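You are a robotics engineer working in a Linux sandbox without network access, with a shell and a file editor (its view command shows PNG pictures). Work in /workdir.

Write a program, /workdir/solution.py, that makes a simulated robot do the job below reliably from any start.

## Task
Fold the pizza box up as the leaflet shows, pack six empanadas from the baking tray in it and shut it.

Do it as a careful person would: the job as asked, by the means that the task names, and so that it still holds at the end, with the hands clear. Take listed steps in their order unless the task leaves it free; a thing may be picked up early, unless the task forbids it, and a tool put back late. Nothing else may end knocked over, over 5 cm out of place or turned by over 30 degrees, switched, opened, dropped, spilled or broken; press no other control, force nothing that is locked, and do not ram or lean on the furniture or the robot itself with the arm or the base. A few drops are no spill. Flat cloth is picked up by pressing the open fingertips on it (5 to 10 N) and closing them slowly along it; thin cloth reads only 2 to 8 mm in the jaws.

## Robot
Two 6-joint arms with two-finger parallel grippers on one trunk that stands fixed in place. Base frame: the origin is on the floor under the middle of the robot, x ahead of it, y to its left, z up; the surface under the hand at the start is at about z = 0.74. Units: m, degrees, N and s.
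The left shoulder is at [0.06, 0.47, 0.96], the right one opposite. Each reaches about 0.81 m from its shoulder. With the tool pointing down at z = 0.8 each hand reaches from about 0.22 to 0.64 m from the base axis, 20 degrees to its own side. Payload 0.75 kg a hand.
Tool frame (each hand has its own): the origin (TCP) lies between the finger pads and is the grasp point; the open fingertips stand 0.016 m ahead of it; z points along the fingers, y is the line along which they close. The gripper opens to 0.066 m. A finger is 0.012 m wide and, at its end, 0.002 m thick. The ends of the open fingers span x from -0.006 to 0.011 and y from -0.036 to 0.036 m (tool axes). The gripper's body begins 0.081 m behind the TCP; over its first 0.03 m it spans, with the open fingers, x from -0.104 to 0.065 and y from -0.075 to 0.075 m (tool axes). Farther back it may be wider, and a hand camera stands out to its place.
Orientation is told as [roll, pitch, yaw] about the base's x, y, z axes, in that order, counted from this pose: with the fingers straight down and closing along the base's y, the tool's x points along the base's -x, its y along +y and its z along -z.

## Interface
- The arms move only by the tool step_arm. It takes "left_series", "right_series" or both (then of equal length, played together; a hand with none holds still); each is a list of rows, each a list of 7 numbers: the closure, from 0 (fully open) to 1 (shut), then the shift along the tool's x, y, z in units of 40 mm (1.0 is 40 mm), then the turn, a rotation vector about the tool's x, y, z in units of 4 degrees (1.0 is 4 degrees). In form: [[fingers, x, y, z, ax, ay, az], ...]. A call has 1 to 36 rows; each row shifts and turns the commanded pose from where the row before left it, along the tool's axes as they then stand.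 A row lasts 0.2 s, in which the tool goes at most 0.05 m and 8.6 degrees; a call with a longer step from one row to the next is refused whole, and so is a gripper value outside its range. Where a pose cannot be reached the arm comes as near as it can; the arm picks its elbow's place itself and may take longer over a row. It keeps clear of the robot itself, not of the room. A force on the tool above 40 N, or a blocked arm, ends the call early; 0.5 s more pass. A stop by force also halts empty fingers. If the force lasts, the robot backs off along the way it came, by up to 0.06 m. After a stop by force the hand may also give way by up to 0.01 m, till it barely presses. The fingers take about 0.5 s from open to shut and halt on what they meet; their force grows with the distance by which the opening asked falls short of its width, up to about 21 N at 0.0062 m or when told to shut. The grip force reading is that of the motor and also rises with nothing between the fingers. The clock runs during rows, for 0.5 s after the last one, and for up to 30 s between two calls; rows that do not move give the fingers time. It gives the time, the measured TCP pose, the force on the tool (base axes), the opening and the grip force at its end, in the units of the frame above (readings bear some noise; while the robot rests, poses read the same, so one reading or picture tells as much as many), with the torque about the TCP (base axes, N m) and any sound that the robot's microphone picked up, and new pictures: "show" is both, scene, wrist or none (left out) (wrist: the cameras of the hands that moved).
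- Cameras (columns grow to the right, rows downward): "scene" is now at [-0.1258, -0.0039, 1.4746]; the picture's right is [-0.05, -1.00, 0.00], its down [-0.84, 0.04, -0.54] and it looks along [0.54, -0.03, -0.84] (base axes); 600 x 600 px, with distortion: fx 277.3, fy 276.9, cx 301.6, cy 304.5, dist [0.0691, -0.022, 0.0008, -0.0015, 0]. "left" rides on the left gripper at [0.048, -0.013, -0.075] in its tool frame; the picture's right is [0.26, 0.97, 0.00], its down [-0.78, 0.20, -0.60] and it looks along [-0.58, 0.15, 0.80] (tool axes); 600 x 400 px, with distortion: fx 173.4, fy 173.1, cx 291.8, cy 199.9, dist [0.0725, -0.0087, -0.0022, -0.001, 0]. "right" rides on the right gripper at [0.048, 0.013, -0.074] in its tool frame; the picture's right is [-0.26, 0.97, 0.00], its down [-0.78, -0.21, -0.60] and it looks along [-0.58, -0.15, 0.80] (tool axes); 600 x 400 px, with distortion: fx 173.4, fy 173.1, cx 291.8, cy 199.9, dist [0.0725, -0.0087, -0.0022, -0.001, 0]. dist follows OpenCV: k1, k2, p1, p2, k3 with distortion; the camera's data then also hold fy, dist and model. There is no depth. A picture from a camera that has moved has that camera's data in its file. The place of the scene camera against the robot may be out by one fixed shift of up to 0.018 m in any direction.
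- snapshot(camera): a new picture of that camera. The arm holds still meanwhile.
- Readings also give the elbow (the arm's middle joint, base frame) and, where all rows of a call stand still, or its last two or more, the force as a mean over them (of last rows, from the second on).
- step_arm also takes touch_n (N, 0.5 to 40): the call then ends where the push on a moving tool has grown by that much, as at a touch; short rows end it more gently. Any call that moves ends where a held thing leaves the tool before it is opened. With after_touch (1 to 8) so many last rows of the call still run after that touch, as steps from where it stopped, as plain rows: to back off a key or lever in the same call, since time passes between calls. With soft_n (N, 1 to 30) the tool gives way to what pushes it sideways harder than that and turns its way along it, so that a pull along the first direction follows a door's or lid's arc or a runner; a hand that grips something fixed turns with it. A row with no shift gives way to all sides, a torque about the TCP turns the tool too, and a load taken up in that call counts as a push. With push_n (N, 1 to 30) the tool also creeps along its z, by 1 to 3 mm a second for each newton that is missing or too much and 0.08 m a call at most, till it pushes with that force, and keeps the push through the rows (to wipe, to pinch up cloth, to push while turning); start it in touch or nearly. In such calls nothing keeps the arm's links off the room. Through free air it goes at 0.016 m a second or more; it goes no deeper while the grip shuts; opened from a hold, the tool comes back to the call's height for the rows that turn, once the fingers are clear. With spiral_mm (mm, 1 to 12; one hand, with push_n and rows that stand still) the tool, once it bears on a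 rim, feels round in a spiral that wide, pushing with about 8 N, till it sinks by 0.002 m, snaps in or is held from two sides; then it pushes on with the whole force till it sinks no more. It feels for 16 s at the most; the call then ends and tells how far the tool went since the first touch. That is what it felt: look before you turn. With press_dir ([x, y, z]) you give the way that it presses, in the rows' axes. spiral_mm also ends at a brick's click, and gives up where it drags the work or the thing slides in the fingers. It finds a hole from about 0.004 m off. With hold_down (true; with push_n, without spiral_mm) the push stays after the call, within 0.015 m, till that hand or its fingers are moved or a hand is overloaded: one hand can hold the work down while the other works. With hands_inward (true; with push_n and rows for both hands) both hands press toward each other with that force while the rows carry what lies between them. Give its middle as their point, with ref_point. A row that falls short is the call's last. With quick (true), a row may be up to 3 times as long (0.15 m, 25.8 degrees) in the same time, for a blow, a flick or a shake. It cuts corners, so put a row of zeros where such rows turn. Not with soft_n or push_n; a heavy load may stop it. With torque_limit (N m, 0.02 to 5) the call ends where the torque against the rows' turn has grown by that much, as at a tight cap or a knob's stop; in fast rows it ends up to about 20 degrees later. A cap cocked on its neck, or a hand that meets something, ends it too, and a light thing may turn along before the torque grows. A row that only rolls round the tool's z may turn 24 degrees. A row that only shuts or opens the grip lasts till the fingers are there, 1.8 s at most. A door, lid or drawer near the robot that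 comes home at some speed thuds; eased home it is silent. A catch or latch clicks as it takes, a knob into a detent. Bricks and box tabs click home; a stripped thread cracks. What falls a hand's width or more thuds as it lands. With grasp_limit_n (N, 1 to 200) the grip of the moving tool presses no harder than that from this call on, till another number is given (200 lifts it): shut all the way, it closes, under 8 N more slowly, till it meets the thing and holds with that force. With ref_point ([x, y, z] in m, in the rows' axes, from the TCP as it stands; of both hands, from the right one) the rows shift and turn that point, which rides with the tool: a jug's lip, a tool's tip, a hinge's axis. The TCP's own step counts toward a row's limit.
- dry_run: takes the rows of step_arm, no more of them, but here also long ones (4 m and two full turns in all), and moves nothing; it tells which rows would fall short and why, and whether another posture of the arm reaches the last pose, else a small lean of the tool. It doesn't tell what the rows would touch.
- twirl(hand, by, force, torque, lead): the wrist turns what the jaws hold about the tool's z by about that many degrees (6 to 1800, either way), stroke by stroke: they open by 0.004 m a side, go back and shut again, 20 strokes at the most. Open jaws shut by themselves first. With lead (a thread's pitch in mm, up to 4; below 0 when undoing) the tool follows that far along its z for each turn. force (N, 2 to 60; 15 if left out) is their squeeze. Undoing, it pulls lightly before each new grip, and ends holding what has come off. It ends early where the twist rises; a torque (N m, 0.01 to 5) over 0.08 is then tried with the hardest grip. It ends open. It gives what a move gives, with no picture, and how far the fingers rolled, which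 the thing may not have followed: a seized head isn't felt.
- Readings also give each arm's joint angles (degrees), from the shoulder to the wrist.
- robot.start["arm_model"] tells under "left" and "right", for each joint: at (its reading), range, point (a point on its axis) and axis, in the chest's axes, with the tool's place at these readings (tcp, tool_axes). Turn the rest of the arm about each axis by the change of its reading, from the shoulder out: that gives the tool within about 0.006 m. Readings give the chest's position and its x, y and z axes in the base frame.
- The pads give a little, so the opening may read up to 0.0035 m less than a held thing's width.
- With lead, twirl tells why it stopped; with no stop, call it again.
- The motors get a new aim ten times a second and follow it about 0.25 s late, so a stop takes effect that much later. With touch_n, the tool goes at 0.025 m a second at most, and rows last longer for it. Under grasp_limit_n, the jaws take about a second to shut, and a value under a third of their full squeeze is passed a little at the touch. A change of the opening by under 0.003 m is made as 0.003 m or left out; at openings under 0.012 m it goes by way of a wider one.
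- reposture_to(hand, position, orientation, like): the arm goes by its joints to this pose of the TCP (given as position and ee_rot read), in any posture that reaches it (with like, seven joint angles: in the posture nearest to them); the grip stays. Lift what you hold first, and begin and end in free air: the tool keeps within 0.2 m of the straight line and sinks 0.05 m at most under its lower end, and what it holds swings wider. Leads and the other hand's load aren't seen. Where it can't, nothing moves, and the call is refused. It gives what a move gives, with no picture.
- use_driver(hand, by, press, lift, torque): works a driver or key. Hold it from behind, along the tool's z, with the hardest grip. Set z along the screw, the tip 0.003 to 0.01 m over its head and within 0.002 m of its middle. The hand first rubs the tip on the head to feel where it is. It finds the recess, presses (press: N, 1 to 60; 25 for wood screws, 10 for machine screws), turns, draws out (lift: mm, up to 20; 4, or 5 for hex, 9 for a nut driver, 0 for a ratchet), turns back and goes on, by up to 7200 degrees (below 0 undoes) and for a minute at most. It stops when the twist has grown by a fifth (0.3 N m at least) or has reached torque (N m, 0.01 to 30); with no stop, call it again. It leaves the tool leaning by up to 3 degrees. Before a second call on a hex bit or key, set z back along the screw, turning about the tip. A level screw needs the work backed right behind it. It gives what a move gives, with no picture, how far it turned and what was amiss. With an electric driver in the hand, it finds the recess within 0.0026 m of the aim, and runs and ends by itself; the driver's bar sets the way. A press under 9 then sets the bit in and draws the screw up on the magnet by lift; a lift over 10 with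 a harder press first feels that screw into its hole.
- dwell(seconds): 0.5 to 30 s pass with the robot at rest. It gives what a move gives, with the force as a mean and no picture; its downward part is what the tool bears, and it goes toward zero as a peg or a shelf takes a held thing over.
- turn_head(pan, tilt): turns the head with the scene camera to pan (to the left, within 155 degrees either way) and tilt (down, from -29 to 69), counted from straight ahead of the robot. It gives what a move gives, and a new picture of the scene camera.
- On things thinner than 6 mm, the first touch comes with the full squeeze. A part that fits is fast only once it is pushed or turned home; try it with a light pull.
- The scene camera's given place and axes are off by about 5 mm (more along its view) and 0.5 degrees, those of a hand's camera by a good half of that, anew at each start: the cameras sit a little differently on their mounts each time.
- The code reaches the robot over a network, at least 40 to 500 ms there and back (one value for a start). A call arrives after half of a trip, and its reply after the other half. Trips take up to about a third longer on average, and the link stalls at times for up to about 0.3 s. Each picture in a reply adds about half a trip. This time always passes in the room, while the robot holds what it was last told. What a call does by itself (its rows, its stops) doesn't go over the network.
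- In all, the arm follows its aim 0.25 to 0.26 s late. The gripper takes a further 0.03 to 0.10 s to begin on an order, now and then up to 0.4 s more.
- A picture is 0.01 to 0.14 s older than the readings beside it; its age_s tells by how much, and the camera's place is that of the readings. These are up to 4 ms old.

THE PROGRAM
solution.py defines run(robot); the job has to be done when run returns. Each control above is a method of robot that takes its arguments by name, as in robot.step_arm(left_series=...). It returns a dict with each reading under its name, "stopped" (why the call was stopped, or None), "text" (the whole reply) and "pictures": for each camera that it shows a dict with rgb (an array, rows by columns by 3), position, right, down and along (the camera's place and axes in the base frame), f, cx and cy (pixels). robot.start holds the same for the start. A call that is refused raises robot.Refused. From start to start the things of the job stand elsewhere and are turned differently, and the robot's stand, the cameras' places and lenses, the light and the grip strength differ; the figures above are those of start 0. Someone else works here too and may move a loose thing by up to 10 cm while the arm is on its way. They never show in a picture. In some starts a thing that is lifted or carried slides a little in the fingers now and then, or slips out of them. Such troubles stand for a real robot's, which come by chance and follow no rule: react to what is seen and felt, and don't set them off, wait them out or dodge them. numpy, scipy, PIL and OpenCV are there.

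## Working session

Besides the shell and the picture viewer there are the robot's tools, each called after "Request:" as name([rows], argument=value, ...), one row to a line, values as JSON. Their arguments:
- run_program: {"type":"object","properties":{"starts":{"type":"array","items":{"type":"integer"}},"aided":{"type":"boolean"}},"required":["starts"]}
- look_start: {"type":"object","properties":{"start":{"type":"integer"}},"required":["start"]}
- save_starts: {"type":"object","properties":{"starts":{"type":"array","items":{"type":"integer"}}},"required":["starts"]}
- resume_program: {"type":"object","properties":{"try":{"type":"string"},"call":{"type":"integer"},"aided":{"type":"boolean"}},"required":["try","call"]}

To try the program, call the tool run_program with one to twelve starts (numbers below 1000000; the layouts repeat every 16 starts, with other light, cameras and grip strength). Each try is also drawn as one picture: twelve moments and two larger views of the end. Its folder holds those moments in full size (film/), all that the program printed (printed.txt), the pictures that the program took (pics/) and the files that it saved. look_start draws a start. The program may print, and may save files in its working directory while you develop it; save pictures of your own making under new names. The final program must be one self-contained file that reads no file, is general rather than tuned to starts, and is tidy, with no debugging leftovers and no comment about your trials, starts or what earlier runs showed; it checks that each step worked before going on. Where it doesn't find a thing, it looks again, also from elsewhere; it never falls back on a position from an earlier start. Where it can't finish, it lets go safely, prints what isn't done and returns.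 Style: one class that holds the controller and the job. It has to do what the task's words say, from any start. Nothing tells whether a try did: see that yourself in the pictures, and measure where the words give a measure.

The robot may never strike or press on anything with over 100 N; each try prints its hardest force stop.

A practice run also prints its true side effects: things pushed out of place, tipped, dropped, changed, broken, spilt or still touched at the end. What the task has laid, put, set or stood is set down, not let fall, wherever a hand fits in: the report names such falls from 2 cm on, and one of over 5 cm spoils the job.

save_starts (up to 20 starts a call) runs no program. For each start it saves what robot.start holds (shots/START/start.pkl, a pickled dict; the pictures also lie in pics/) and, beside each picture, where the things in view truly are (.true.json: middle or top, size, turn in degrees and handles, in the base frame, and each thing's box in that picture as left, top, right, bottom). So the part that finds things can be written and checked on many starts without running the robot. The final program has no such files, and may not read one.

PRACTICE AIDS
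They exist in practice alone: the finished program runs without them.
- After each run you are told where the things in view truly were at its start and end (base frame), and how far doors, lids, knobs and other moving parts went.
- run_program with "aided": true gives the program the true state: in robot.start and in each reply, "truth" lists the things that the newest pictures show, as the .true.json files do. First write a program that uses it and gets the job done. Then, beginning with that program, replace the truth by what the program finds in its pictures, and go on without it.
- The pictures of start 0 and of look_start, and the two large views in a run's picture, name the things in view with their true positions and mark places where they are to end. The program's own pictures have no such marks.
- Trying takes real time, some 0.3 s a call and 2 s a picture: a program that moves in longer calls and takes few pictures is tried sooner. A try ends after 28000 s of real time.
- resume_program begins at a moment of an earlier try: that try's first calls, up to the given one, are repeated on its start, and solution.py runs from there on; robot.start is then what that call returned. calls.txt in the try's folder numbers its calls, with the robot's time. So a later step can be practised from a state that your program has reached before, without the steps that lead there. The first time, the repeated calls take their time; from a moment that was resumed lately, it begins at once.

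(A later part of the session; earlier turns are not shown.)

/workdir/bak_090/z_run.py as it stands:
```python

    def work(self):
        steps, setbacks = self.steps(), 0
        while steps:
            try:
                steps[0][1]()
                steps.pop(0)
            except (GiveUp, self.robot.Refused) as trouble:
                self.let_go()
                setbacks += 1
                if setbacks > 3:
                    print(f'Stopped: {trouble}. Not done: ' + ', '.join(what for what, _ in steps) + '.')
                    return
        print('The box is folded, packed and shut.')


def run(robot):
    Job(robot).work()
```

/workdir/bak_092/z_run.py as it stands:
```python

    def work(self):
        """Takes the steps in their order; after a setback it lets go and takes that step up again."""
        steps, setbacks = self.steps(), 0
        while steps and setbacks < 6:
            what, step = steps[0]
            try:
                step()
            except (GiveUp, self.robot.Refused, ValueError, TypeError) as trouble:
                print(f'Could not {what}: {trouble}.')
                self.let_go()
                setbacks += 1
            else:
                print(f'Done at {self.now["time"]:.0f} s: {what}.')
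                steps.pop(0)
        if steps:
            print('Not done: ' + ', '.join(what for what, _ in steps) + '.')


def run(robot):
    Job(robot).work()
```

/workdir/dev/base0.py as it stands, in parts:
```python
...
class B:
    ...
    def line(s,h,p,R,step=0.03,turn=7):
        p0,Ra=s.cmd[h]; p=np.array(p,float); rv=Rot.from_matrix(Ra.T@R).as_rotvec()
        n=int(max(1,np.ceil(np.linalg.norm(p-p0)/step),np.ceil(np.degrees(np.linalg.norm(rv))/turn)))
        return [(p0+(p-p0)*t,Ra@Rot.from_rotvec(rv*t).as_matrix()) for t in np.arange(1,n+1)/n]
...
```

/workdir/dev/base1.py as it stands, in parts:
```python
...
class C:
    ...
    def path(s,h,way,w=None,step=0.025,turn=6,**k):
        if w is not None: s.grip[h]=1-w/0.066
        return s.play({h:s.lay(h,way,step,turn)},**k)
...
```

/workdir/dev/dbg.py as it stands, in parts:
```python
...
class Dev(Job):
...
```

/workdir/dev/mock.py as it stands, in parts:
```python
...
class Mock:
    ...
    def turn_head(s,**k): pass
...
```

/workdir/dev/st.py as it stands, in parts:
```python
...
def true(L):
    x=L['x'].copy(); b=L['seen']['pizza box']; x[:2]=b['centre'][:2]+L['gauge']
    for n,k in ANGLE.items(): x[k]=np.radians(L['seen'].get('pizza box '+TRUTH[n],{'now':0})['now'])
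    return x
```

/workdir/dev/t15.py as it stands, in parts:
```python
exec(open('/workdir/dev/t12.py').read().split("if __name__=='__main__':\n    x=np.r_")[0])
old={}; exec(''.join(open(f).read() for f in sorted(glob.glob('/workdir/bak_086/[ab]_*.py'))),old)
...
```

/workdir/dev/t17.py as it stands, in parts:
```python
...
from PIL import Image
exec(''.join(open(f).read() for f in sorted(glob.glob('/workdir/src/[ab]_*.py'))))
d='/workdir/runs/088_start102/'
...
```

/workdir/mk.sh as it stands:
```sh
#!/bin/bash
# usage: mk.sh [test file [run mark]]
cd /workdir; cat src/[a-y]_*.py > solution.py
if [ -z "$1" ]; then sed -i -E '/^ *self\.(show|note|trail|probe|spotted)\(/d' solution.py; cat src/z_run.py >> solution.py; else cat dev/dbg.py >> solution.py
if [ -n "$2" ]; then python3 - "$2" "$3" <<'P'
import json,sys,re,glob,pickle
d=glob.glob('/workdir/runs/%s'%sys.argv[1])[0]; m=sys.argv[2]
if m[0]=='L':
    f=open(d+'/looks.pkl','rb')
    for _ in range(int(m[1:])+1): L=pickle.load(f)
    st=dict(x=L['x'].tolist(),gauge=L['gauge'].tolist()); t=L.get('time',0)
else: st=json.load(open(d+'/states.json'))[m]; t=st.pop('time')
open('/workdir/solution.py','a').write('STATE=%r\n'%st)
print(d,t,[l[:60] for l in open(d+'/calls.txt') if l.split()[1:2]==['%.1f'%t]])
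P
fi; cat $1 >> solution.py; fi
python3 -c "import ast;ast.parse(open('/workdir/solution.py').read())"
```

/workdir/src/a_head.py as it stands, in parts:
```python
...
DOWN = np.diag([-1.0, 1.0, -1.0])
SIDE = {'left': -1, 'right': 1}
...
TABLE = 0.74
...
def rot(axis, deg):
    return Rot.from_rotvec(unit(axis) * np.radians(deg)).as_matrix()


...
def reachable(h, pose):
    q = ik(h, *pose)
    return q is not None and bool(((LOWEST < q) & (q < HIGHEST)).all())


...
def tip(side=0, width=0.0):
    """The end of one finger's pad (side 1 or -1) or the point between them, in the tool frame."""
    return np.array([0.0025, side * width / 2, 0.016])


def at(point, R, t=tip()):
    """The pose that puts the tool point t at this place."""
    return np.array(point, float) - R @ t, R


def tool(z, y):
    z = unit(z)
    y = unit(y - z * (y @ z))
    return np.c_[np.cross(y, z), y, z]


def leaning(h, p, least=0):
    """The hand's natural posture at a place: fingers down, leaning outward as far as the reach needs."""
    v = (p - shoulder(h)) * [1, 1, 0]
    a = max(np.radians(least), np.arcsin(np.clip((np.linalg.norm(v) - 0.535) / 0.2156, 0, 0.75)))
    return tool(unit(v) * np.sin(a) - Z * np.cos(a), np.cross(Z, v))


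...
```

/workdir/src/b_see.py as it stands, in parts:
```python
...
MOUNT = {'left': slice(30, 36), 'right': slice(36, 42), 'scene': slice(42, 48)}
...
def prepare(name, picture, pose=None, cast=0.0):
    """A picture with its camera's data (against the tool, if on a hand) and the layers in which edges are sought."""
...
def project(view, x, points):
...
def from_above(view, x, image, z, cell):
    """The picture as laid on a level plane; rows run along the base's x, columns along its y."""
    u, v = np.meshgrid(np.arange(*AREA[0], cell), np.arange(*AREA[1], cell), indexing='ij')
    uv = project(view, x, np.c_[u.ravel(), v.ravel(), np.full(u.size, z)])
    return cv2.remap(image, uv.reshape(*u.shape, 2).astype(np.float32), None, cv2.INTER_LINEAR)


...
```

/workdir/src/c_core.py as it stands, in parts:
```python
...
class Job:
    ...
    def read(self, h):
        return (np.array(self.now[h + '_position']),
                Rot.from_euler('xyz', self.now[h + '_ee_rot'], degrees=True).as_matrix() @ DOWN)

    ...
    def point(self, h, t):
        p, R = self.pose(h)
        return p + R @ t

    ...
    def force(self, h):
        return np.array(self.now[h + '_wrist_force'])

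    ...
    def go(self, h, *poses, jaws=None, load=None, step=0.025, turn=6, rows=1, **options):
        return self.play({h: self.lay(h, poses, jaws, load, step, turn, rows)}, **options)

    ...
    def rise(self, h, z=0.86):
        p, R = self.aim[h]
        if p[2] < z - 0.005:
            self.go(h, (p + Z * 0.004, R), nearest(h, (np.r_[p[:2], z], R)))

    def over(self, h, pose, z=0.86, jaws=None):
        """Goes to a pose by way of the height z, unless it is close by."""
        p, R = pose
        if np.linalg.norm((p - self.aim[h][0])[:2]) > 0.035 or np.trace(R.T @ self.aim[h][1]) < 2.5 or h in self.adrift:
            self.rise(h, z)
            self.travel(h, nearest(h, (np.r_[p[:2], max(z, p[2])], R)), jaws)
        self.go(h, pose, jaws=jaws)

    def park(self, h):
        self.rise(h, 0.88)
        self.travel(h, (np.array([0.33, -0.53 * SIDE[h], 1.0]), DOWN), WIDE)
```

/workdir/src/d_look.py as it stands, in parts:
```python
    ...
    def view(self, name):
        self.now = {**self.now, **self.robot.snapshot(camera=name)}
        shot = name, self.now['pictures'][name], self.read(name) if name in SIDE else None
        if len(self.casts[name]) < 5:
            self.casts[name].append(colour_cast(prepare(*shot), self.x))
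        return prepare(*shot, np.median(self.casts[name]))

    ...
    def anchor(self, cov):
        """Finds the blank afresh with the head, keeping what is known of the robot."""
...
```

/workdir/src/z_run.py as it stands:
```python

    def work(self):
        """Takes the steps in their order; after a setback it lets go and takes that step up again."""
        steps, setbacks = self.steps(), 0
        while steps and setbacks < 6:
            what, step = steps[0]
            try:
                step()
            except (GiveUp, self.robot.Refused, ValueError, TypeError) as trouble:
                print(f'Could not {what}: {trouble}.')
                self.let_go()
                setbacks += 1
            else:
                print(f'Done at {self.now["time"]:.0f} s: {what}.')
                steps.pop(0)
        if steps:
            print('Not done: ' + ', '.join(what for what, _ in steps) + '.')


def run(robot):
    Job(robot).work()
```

```bash
cd /workdir; ls runs/002_start1 runs/002_start1/pics | head -30; cat > dev/top.py <<'E'
import glob,sys,json,pickle
exec(''.join(open(f).read() for f in sorted(glob.glob('/workdir/src/[ab]_*.py'))))
from PIL import Image
def load(f):
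    d=json.load(open(f[:-3]+'json')); d['rgb']=np.array(Image.open(f).convert('RGB')); return d
def top(f,z=TABLE,cell=0.00125):
    v=prepare('scene',load(f)); im=from_above(v,np.zeros(66),v['rgb'],z,cell)[::-1,::-1].copy()
    for x in np.arange(0.1,0.85,0.1):
        r=int((0.85-x)/cell); cv2.line(im,(0,r),(im.shape[1],r),(0,255,255),1); cv2.putText(im,'%.1f'%x,(2,r-2),0,0.45,(0,255,255))
    for y in np.arange(-0.7,0.65,0.1):
        c=int((0.65-y)/cell); cv2.line(im,(c,0),(c,im.shape[0]),(0,255,255),1); cv2.putText(im,'%.1f'%y,(c+2,12),0,0.45,(0,255,255))
    return im
if __name__=='__main__': Image.fromarray(top(sys.argv[1])).save('/tmp/a.png')
E
ls runs/002_start1/pics/*scene.png
```

```text
runs/002_start1:
pics

runs/002_start1/pics:
000_left.json
000_left.png
000_right.json
000_right.png
000_scene.json
000_scene.png
runs/002_start1/pics/000_scene.png
```

```bash
cd /workdir; cat > dev/t.py <<'E'
def run(robot):
    s=Dev(robot)
    for h in SIDE: s.park(h)
    spread = np.zeros(66)
    spread[3], spread[MOUNT['scene']] = 0.001, [0.012] * 3 + [0.01] * 3
    s.anchor(np.diag(spread**2)); print(s.x[:4],LAST)
    s.robot.turn_head(pan=-25,tilt=55); s.view('scene')
    s.robot.turn_head(pan=0,tilt=55)
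    for h,p,R in (('right',(0.36,-0.2,0.9),rot(Y,-35)@DOWN),('right',(0.45,-0.12,0.9),rot(Z,-70)@rot(Y,-40)@DOWN),('right',(0.3,-0.3,0.84),rot(Z,120)@rot(Y,-20)@DOWN)):
        if reachable(h,(np.array(p),R)): s.over(h,(np.array(p),R),0.9); s.view(h)
    s.park('right')
    for t in s.seen.values():
        if 'pizza' not in t['name']: print(t)
E
./mk.sh dev/t.py
```

```text
(no output)
```

Request:
run_program(starts=[17,33], aided=true)

```text
start 17: the program ran to its end; ended at 42 s after 21 calls; force stops 0; side effects: none; picture: runs/094_start17/film.png
truly, at the start (base frame, m): pizza box middle [0.304, -0.234, 0.741], turned 135.0 degrees; empanada middle [0.584, 0.068, 0.757], turned 51.0 degrees; pizza box inside top [0.303, -0.235, 0.743], turned 135.0 degrees; empanada middle [0.588, 0.183, 0.757], turned -138.0 degrees; empanada middle [0.47, 0.058, 0.757], turned 44.0 degrees; empanada middle [0.643, 0.131, 0.757], turned -127.0 degrees; empanada middle [0.529, 0.121, 0.757], turned -130.0 degrees; empanada middle [0.525, 0.006, 0.757], turned -140.0 degrees; pizza box front wall middle [0.4, -0.137, 0.741], turned to -0.0 degrees (shut 90.0, open 0.0); pizza box wall top middle [0.42, -0.117, 0.741], turned to 0.0 degrees (shut 90.0, open 0.0); pizza box inner wall middle [0.439, -0.098, 0.741], turned to 0.0 degrees (shut 90.0, open 0.0); pizza box right front ear middle [0.308, -0.044, 0.741], turned to -0.0 degrees (shut 90.0, open 0.0); pizza box left front ear middle [0.494, -0.229, 0.741], turned to -0.0 degrees (shut 90.0, open 0.0); pizza box right side middle [0.211, -0.141, 0.741], turned to 0.0 degrees (shut 90.0, open 0.0); pizza box left side middle [0.397, -0.326, 0.741], turned to 0.0 degrees (shut 90.0, open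 0.0); pizza box back wall middle [0.207, -0.33, 0.741], turned to -0.0 degrees (shut 90.0, open 0.0)
truly, at the end (base frame, m): pizza box middle [0.304, -0.234, 0.741], turned 135.0 degrees; empanada middle [0.584, 0.068, 0.757], turned 51.0 degrees; pizza box inside top [0.303, -0.235, 0.743], turned 135.0 degrees; empanada middle [0.588, 0.183, 0.757], turned -138.0 degrees; empanada middle [0.47, 0.058, 0.757], turned 44.0 degrees; empanada middle [0.643, 0.131, 0.757], turned -127.0 degrees; empanada middle [0.529, 0.121, 0.757], turned -130.0 degrees; empanada middle [0.525, 0.006, 0.757], turned -140.0 degrees; pizza box left back ear middle [0.3, -0.422, 0.741], turned to 0.0 degrees (shut 90.0, open 0.0); pizza box left lid wing middle [0.198, -0.511, 0.741], turned to 0.0 degrees (shut 90.0, open 0.0); box leaflet middle [0.568, -0.423, 0.873], turned -134.0 degrees; pizza box left side middle [0.397, -0.326, 0.741], turned to 0.0 degrees (shut 90.0, open 0.0); pizza box back wall middle [0.207, -0.33, 0.741], turned to -0.0 degrees (shut 90.0, open 0.0); pizza box lid middle [0.115, -0.423, 0.741], turned to 0.0 degrees (shut 90.0, open 0.0); pizza box left front ear middle [0.494, -0.229, 0.741], turned to -0.0 degrees (shut 90.0, open 0.0)
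truly, parts that move: pizza box front wall turns from 90 (shut) to 0 (open) degrees: -0 at the start, -0 to -0 on the way, -0 at the end; pizza box wall top turns from 90 (shut) to 0 (open) degrees: 0 at the start, 0 to 0 on the way, 0 at the end; pizza box inner wall turns from 90 (shut) to 0 (open) degrees: 0 at the start, 0 to 0 on the way, 0 at the end; pizza box right front ear turns from 90 (shut) to 0 (open) degrees: -0 at the start, -0 to -0 on the way, -0 at the end; pizza box left front ear turns from 90 (shut) to 0 (open) degrees: -0 at the start, -0 to -0 on the way, -0 at the end; pizza box right side turns from 90 (shut) to 0 (open) degrees: 0 at the start, 0 to 0 on the way, 0 at the end; pizza box left side turns from 90 (shut) to 0 (open) degrees: 0 at the start, 0 to 0 on the way, 0 at the end; pizza box back wall turns from 90 (shut) to 0 (open) degrees: -0 at the start, -0 to -0 on the way, -0 at the end
[ 3.24639658e-01 -2.35770663e-01 -7.90029791e-01  8.55041554e-05] {'share': np.float64(0.6173173233217416), 'n': 1}
{'name': 'empanada', 'centre': [0.525, 0.006, 0.757], 'size': [0.069, 0.038, 0.026], 'yaw': -140.0, 'tilt': 0, 'foot_top_z': [0.744, 0.77], 't': 36.2}
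{'name': 'box leaflet', 'centre': [0.568, -0.423, 0.873], 'size': [0.42, 0.193, 0.265], 'yaw': -134.0, 'tilt': 0, 'foot_top_z': [0.74, 1.005], 't': 8.5}
{'name': 'baking tray', 'centre': [0.557, 0.095, 0.746], 'size': [0.17, 0.27, 0.012], 'yaw': 137.0, 'tilt': 0, 'foot_top_z': [0.74, 0.752], 't': 25.2}

start 33: the program ran to its end; ended at 44 s after 21 calls; force stops 0; side effects: none; picture: runs/094_start33/film.png
truly, at the start (base frame, m): pizza box middle [0.304, -0.234, 0.741], turned 135.0 degrees; empanada middle [0.584, 0.068, 0.757], turned 51.0 degrees; pizza box inside top [0.303, -0.235, 0.743], turned 135.0 degrees; empanada middle [0.588, 0.183, 0.757], turned -138.0 degrees; empanada middle [0.47, 0.058, 0.757], turned 44.0 degrees; empanada middle [0.643, 0.131, 0.757], turned -127.0 degrees; empanada middle [0.529, 0.121, 0.757], turned -130.0 degrees; empanada middle [0.525, 0.006, 0.757], turned -140.0 degrees; pizza box right side middle [0.211, -0.141, 0.741], turned to 0.0 degrees (shut 90.0, open 0.0); pizza box right front ear middle [0.308, -0.044, 0.741], turned to -0.0 degrees (shut 90.0, open 0.0); pizza box front wall middle [0.4, -0.137, 0.741], turned to -0.0 degrees (shut 90.0, open 0.0); pizza box wall top middle [0.42, -0.117, 0.741], turned to 0.0 degrees (shut 90.0, open 0.0); pizza box inner wall middle [0.439, -0.098, 0.741], turned to 0.0 degrees (shut 90.0, open 0.0); pizza box back wall middle [0.207, -0.33, 0.741], turned to -0.0 degrees (shut 90.0, open 0.0); pizza box left side middle [0.397, -0.326, 0.741], turned to 0.0 degrees (shut 90.0, open 0.0); pizza box left front ear middle [0.494, -0.229, 0.741], turned to -0.0 degrees (shut 90.0, open 0.0)
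truly, at the end (base frame, m): pizza box middle [0.304, -0.234, 0.741], turned 135.0 degrees; empanada middle [0.584, 0.068, 0.757], turned 51.0 degrees; pizza box inside top [0.303, -0.235, 0.743], turned 135.0 degrees; empanada middle [0.588, 0.183, 0.757], turned -138.0 degrees; empanada middle [0.47, 0.058, 0.757], turned 44.0 degrees; empanada middle [0.643, 0.131, 0.757], turned -127.0 degrees; empanada middle [0.529, 0.121, 0.757], turned -130.0 degrees; empanada middle [0.525, 0.006, 0.757], turned -140.0 degrees; pizza box left back ear middle [0.3, -0.422, 0.741], turned to 0.0 degrees (shut 90.0, open 0.0); pizza box left lid wing middle [0.198, -0.511, 0.741], turned to 0.0 degrees (shut 90.0, open 0.0); box leaflet middle [0.568, -0.423, 0.873], turned -134.0 degrees; pizza box left side middle [0.397, -0.326, 0.741], turned to 0.0 degrees (shut 90.0, open 0.0); pizza box back wall middle [0.207, -0.33, 0.741], turned to -0.0 degrees (shut 90.0, open 0.0); pizza box lid middle [0.115, -0.423, 0.741], turned to 0.0 degrees (shut 90.0, open 0.0); pizza box left front ear middle [0.494, -0.229, 0.741], turned to -0.0 degrees (shut 90.0, open 0.0)
truly, parts that move: pizza box right side turns from 90 (shut) to 0 (open) degrees: 0 at the start, 0 to 0 on the way, 0 at the end; pizza box right front ear turns from 90 (shut) to 0 (open) degrees: -0 at the start, -0 to -0 on the way, -0 at the end; pizza box front wall turns from 90 (shut) to 0 (open) degrees: -0 at the start, -0 to -0 on the way, -0 at the end; pizza box wall top turns from 90 (shut) to 0 (open) degrees: 0 at the start, 0 to 0 on the way, 0 at the end; pizza box inner wall turns from 90 (shut) to 0 (open) degrees: 0 at the start, 0 to 0 on the way, 0 at the end; pizza box back wall turns from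 90 (shut) to 0 (open) degrees: -0 at the start, -0 to -0 on the way, -0 at the end; pizza box left side turns from 90 (shut) to 0 (open) degrees: 0 at the start, 0 to 0 on the way, 0 at the end; pizza box left front ear turns from 90 (shut) to 0 (open) degrees: -0 at the start, -0 to -0 on the way, -0 at the end
[ 3.10263622e-01 -2.24013855e-01 -7.83957485e-01  4.74304958e-05] {'share': np.float64(0.6545243859445369), 'n': 1}
{'name': 'empanada', 'centre': [0.525, 0.006, 0.757], 'size': [0.069, 0.038, 0.026], 'yaw': -140.0, 'tilt': 0, 'foot_top_z': [0.744, 0.77], 't': 37.4}
{'name': 'box leaflet', 'centre': [0.568, -0.423, 0.873], 'size': [0.42, 0.193, 0.265], 'yaw': -134.0, 'tilt': 0, 'foot_top_z': [0.74, 1.005], 't': 7.4}
{'name': 'baking tray', 'centre': [0.557, 0.095, 0.746], 'size': [0.17, 0.27, 0.012], 'yaw': 137.0, 'tilt': 0, 'foot_top_z': [0.74, 0.752], 't': 25.8}
```

```bash
cd /workdir; ls runs/094_start33/pics; python3 - <<'E'
import sys,glob
sys.path.insert(0,'dev')
from top import *
fs=sorted(glob.glob('runs/094_start33/pics/*_scene.png'))
a=Image.fromarray(top(fs[1]))
W=Image.new('RGB',(1800,1060)); W.paste(a,(0,0)); W.paste(Image.open(fs[2]).convert('RGB'),(1150,0))
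for i,f in enumerate(sorted(glob.glob('runs/094_start33/pics/*_right.png'))[-3:]): W.paste(Image.open(f).convert('RGB'),(i*600,650))
W.save('/tmp/a.png')
E
```

```text
000_left.json
000_left.png
000_right.json
000_right.png
000_scene.json
000_scene.png
006_scene.json
006_scene.png
007_scene.json
007_scene.png
008_scene.json
008_scene.png
009_scene.json
009_scene.png
010_scene.json
010_scene.png
014_right.json
014_right.png
018_right.json
018_right.png
023_right.json
023_right.png
```

View /tmp/a.png

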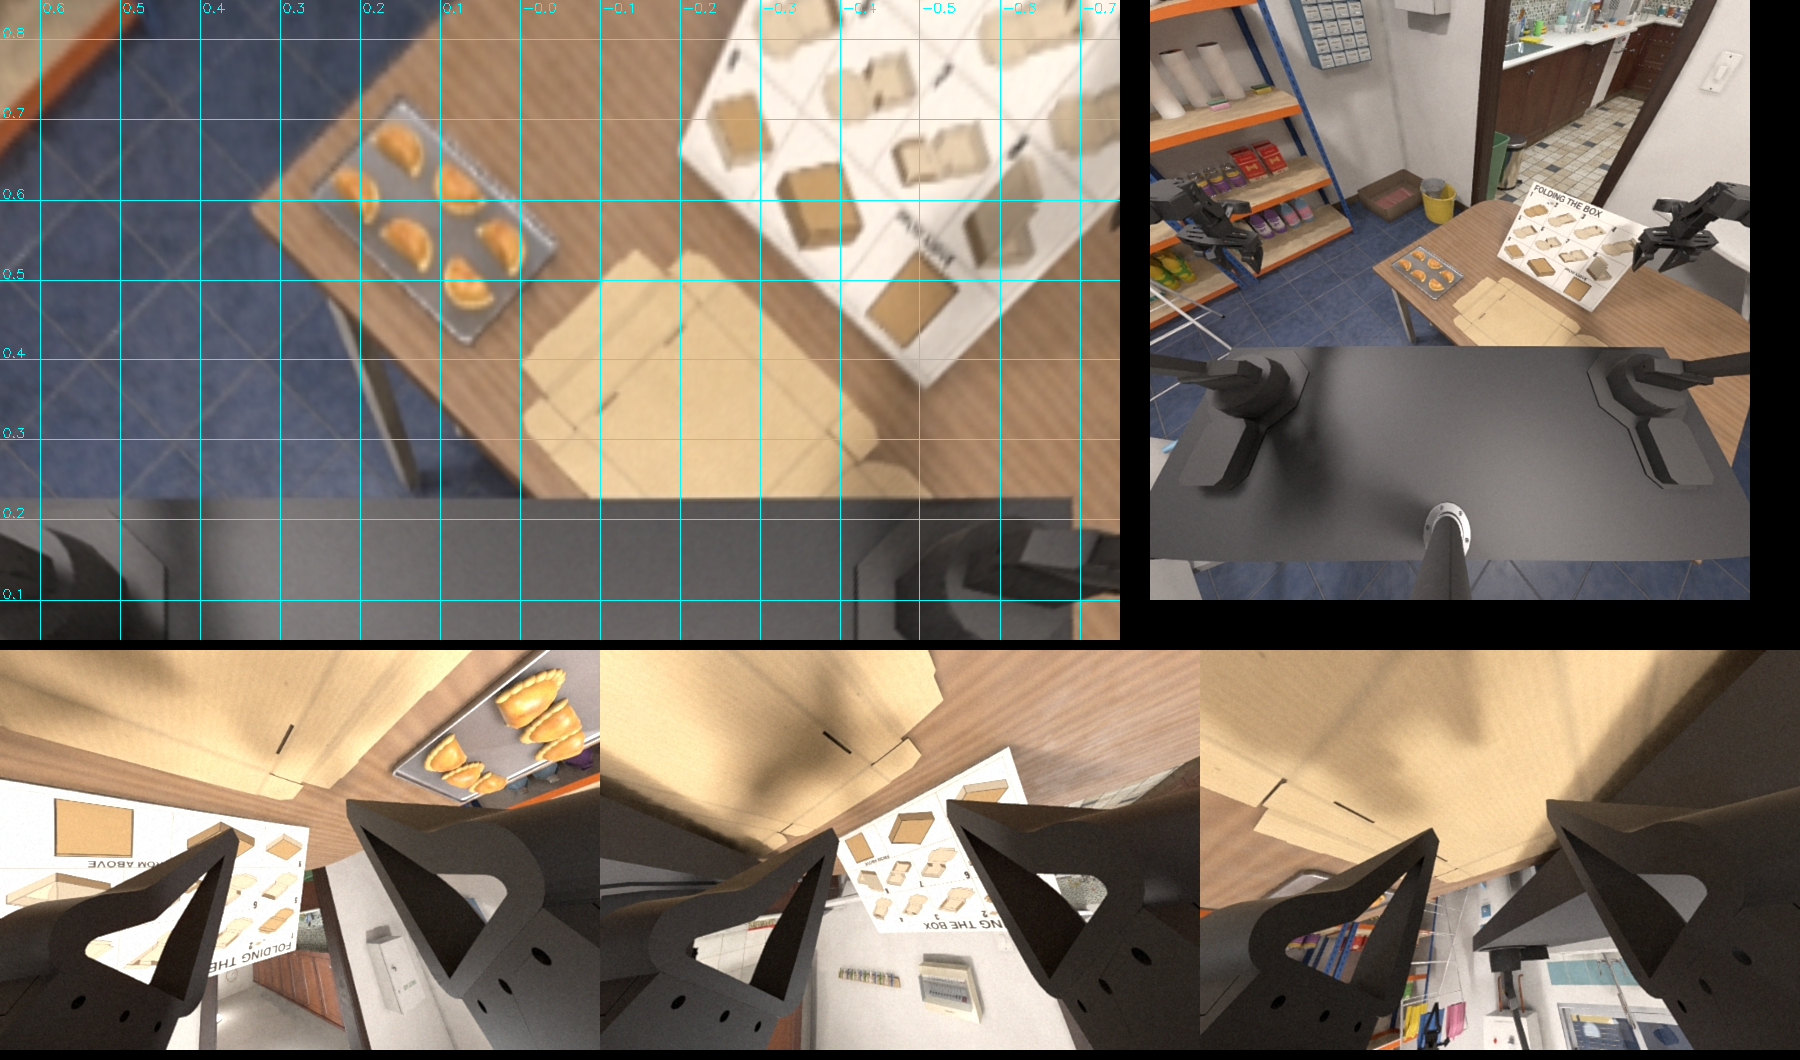

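```bash
cd /workdir; cat > dev/t.py <<'E'
def run(robot):
    s=Dev(robot)
    for h in SIDE: s.park(h)
    s.view('scene')
    def tell(tag,h):
        s.view('scene'); s.view(h); print(tag,s.point(h,tip()).round(3),s.force(h),[(n,s.seen[n]['centre'],s.seen[n]['yaw'],s.seen[n]['tilt'],s.seen[n]['t']) for n in('box leaflet','baking tray') if n in s.seen],s.buf); s.buf=[]
    h='right'; u=np.array([0.719,-0.695,0]); v=np.cross(Z,u)
    # look at the leaflet's right end
    for p,z in (((0.27,-0.58,0.86),v*0.8+u*0.3-Z*0.5),((0.33,-0.66,0.86),v*0.8+u*0.1-Z*0.5)):
        P=(np.array(p),tool(z,np.cross(Z,z)))
        if reachable(h,P): s.over(h,P,0.95); s.view(h)
    s.go(h,(np.array([0.26,-0.52,0.93]),DOWN))
    F=np.array([0.499,-0.356,0.765]); R=tool(-Z+u*0.4,v)
    s.over(h,at(F-u*0.03,R),0.9,0)
    for d in (0.01,0.025,0.04):
        s.go(h,at(F+u*d,R),step=0.005,touch_n=12); tell('leaf %.3f'%d,h)
    s.go(h,at(F-u*0.03,R)); s.rise(h,0.88); s.park(h)
    h='left'; T=np.array([0.465,-0.004,0.746]); w=np.array([0.682,0.731,0]); T=T+np.cross(Z,w)*0.0; R=leaning(h,T)
    s.over(h,at(T-w*0.025,R),0.88,0)
    for d in (0.01,0.03,0.05):
        s.go(h,at(T+w*d,R),step=0.005,touch_n=12); tell('tray %.3f'%d,h)
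    s.park(h); tell('end',h)
E
./mk.sh dev/t.py
```

```text
(no output)
```

Request:
run_program(starts=[33], aided=true)

```text
start 33: the program ran to its end; ended at 75 s after 43 calls; force stops 0; side effects: none; picture: runs/095_start33/film.png
truly, at the start (base frame, m): pizza box middle [0.304, -0.234, 0.741], turned 135.0 degrees; empanada middle [0.584, 0.068, 0.757], turned 51.0 degrees; pizza box inside top [0.303, -0.235, 0.743], turned 135.0 degrees; empanada middle [0.588, 0.183, 0.757], turned -138.0 degrees; empanada middle [0.47, 0.058, 0.757], turned 44.0 degrees; empanada middle [0.643, 0.131, 0.757], turned -127.0 degrees; empanada middle [0.529, 0.121, 0.757], turned -130.0 degrees; empanada middle [0.525, 0.006, 0.757], turned -140.0 degrees; pizza box right side middle [0.211, -0.141, 0.741], turned to 0.0 degrees (shut 90.0, open 0.0); pizza box right front ear middle [0.308, -0.044, 0.741], turned to -0.0 degrees (shut 90.0, open 0.0); pizza box front wall middle [0.4, -0.137, 0.741], turned to -0.0 degrees (shut 90.0, open 0.0); pizza box wall top middle [0.42, -0.117, 0.741], turned to 0.0 degrees (shut 90.0, open 0.0); pizza box inner wall middle [0.439, -0.098, 0.741], turned to 0.0 degrees (shut 90.0, open 0.0); pizza box back wall middle [0.207, -0.33, 0.741], turned to -0.0 degrees (shut 90.0, open 0.0); pizza box left side middle [0.397, -0.326, 0.741], turned to 0.0 degrees (shut 90.0, open 0.0); pizza box left front ear middle [0.494, -0.229, 0.741], turned to -0.0 degrees (shut 90.0, open 0.0)
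truly, at the end (base frame, m): pizza box middle [0.304, -0.234, 0.741], turned 135.0 degrees; empanada middle [0.584, 0.068, 0.757], turned 51.0 degrees; pizza box inside top [0.303, -0.235, 0.743], turned 135.0 degrees; empanada middle [0.588, 0.183, 0.757], turned -138.0 degrees; empanada middle [0.47, 0.058, 0.757], turned 44.0 degrees; empanada middle [0.643, 0.131, 0.757], turned -127.0 degrees; empanada middle [0.529, 0.121, 0.757], turned -130.0 degrees; empanada middle [0.525, 0.006, 0.757], turned -140.0 degrees; pizza box left back ear middle [0.3, -0.422, 0.741], turned to 0.0 degrees (shut 90.0, open 0.0); pizza box left lid wing middle [0.198, -0.511, 0.741], turned to 0.0 degrees (shut 90.0, open 0.0); box leaflet middle [0.588, -0.441, 0.873], turned -135.0 degrees; pizza box left side middle [0.397, -0.326, 0.741], turned to 0.0 degrees (shut 90.0, open 0.0); pizza box back wall middle [0.207, -0.33, 0.741], turned to -0.0 degrees (shut 90.0, open 0.0); pizza box lid middle [0.115, -0.423, 0.741], turned to 0.0 degrees (shut 90.0, open 0.0); pizza box left front ear middle [0.494, -0.229, 0.741], turned to -0.0 degrees (shut 90.0, open 0.0)
truly, parts that move: pizza box right side turns from 90 (shut) to 0 (open) degrees: 0 at the start, 0 to 0 on the way, 0 at the end; pizza box right front ear turns from 90 (shut) to 0 (open) degrees: -0 at the start, -0 to -0 on the way, -0 at the end; pizza box front wall turns from 90 (shut) to 0 (open) degrees: -0 at the start, -0 to -0 on the way, -0 at the end; pizza box wall top turns from 90 (shut) to 0 (open) degrees: 0 at the start, 0 to 0 on the way, 0 at the end; pizza box inner wall turns from 90 (shut) to 0 (open) degrees: 0 at the start, 0 to 0 on the way, 0 at the end; pizza box back wall turns from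 90 (shut) to 0 (open) degrees: -0 at the start, -0 to -0 on the way, -0 at the end; pizza box left side turns from 90 (shut) to 0 (open) degrees: 0 at the start, 0 to 0 on the way, 0 at the end; pizza box left front ear turns from 90 (shut) to 0 (open) degrees: -0 at the start, -0 to -0 on the way, -0 at the end
leaf 0.010 [ 0.505 -0.361  0.764] [-9.4 -1.4  4.6] [('box leaflet', [0.568, -0.423, 0.873], -134.0, 0, 33.9)] []
leaf 0.025 [ 0.515 -0.368  0.765] [-11.3  -1.9   4.6] [('box leaflet', [0.578, -0.431, 0.873], -134.0, 0, 36.8)] []
leaf 0.040 [ 0.526 -0.377  0.765] [-11.4  -1.6   5.5] [('box leaflet', [0.588, -0.441, 0.873], -135.0, 0, 39.6)] []
tray 0.010 [ 0.446 -0.023  0.748] [-1.1  3.2  0.4] [('box leaflet', [0.588, -0.441, 0.873], -135.0, 0, 57.8), ('baking tray', [0.557, 0.095, 0.746], 137.0, 0, 57.8)] [">>['stopped in row 3 (left hand): the force on the tool changed by as much']"]
tray 0.030 [ 0.454 -0.014  0.752] [-7.2  9.8  1.8] [('box leaflet', [0.588, -0.441, 0.873], -135.0, 0, 57.8), ('baking tray', [0.557, 0.095, 0.746], 137.0, 0, 61.2)] [">>['stopped in row 5 (left hand): the force on the tool changed by as much']"]
tray 0.050 [ 0.462 -0.011  0.753] [ 0.5  0.3 -0.6] [('box leaflet', [0.588, -0.441, 0.873], -135.0, 0, 57.8), ('baking tray', [0.557, 0.095, 0.746], 137.0, 0, 64.5)] [">>['stopped in row 4 (left hand): the force on the tool changed by as much']"]
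end [0.327 0.53  0.984] [7.  1.1 2.8] [('box leaflet', [0.588, -0.441, 0.873], -135.0, 0, 74.0), ('baking tray', [0.557, 0.095, 0.746], 137.0, 0, 64.5)] []
```

```bash
cd /workdir; python3 - <<'E'
import sys,glob
from PIL import Image
fs=sorted(glob.glob('runs/095_start33/pics/*_right.png'))+sorted(glob.glob('runs/095_start33/pics/*_left.png')); print(fs)
W=Image.new('RGB',(1800,800))
for i,f in enumerate([fs[1],fs[2],fs[3],fs[-4],fs[-2]]): W.paste(Image.open(f).convert('RGB'),((i%3)*600,(i//3)*400))
g=[f for f in glob.glob('runs/092_start146/pics/1254_left.png')][0]
W.paste(Image.open(g).convert('RGB').crop((60,200,360,400)).resize((600,400),Image.LANCZOS),(1200,400))
W.save('/tmp/a.png')
E
```

```text
['runs/095_start33/pics/000_right.png', 'runs/095_start33/pics/010_right.png', 'runs/095_start33/pics/015_right.png', 'runs/095_start33/pics/023_right.png', 'runs/095_start33/pics/026_right.png', 'runs/095_start33/pics/029_right.png', 'runs/095_start33/pics/000_left.png', 'runs/095_start33/pics/039_left.png', 'runs/095_start33/pics/042_left.png', 'runs/095_start33/pics/045_left.png', 'runs/095_start33/pics/051_left.png']
```

View /tmp/a.png

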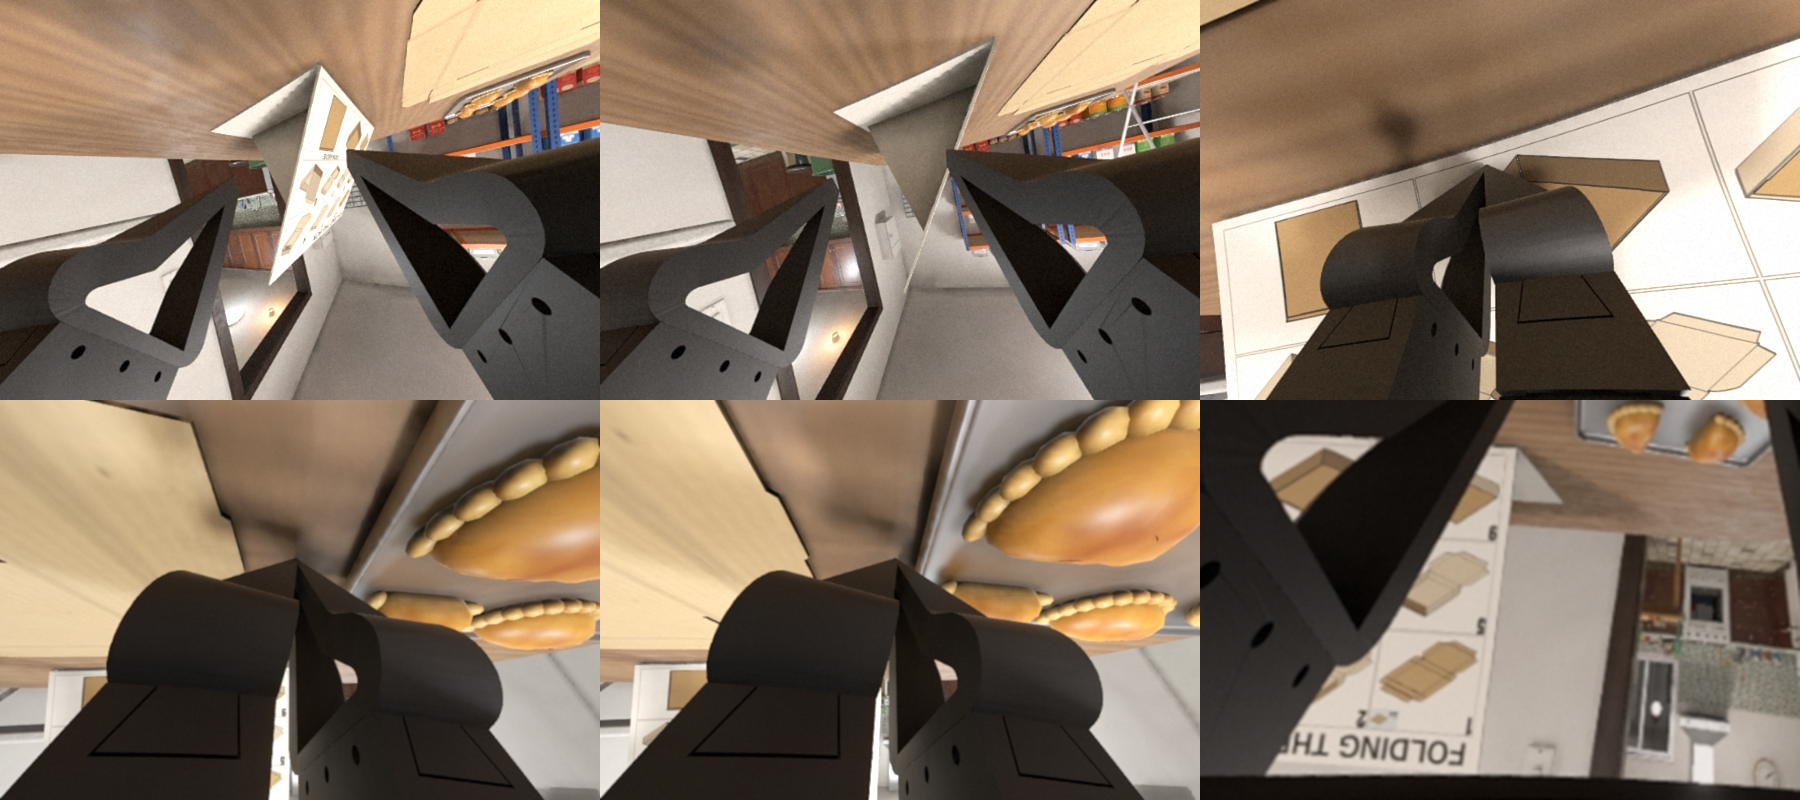

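```bash
cd /workdir; python3 - <<'E'
import sys,glob
sys.path.insert(0,'dev')
from top import *
f='runs/094_start33/pics/008_scene.png'
v=prepare('scene',load(f)); x=np.zeros(66); x[42:45]=-0.006,-0.010,0
c=np.array([0.568,-0.423,0]); a=rot(Z,46)@X; u=np.cross(a,Z)
im=cv2.resize(v['rgb'].astype(np.uint8),None,fx=3,fy=3,interpolation=cv2.INTER_CUBIC)
for back,col in ((0.135,(255,0,0)),(0.16,(0,255,0)),(0.193,(0,0,255))):
    P=np.array([c-u*0.0965+a*s*0.21+u*b+Z*z for s,b,z in ((1,0,0.74),(-1,0,0.74),(-1,back,1.005),(1,back,1.005))])
    cv2.polylines(im,[((project(v,x,P)+0.5)*3).astype(np.int32)],True,col,1)
Image.fromarray(im[450:1100,800:1600]).save('/tmp/a.png')
for k in range(16):
    T=[t for g in glob.glob(f'shots/{k}/pics/*.true.json') for t in json.load(open(g))['things']]
    print(k,*[(n,[ (t['centre'][:2],t['yaw']) for t in T if t['name']==n][:1]) for n in ('pizza box','baking tray')])
E
```

```text
0 ('pizza box', [([0.43, -0.1], -180.0)]) ('baking tray', [([0.5, 0.292], -75.0)])
1 ('pizza box', [([0.304, -0.234], 135.0)]) ('baking tray', [])
2 ('pizza box', [([0.43, -0.1], -180.0)]) ('baking tray', [([0.505, 0.281], -104.0)])
3 ('pizza box', [([0.38, -0.05], -180.0)]) ('baking tray', [([0.419, 0.282], 85.0)])
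4 ('pizza box', [([0.43, -0.1], -180.0)]) ('baking tray', [([0.426, 0.33], -161.0)])
5 ('pizza box', [([0.43, -0.1], -180.0)]) ('baking tray', [([0.437, 0.326], 138.0)])
6 ('pizza box', [([0.43, -0.1], -180.0)]) ('baking tray', [([0.441, 0.263], -109.0)])
7 ('pizza box', [([0.38, -0.15], -180.0)]) ('baking tray', [([0.408, 0.253], 78.0)])
8 ('pizza box', [([0.43, -0.1], -180.0)]) ('baking tray', [([0.508, 0.26], -102.0)])
9 ('pizza box', [([0.43, -0.1], -180.0)]) ('baking tray', [])
10 ('pizza box', [([0.38, -0.15], -180.0)]) ('baking tray', [([0.375, 0.244], 92.0)])
11 ('pizza box', [([0.43, -0.1], -180.0)]) ('baking tray', [([0.469, 0.322], -41.0)])
12 ('pizza box', [([0.43, -0.1], -180.0)]) ('baking tray', [([0.447, 0.279], 92.0)])
13 ('pizza box', [([0.43, -0.1], -180.0)]) ('baking tray', [([0.452, 0.296], 103.0)])
14 ('pizza box', [([0.43, -0.1], -180.0)]) ('baking tray', [([0.401, 0.324], 158.0)])
15 ('pizza box', [([0.43, -0.1], -180.0)]) ('baking tray', [([0.485, 0.276], -73.0)])
```

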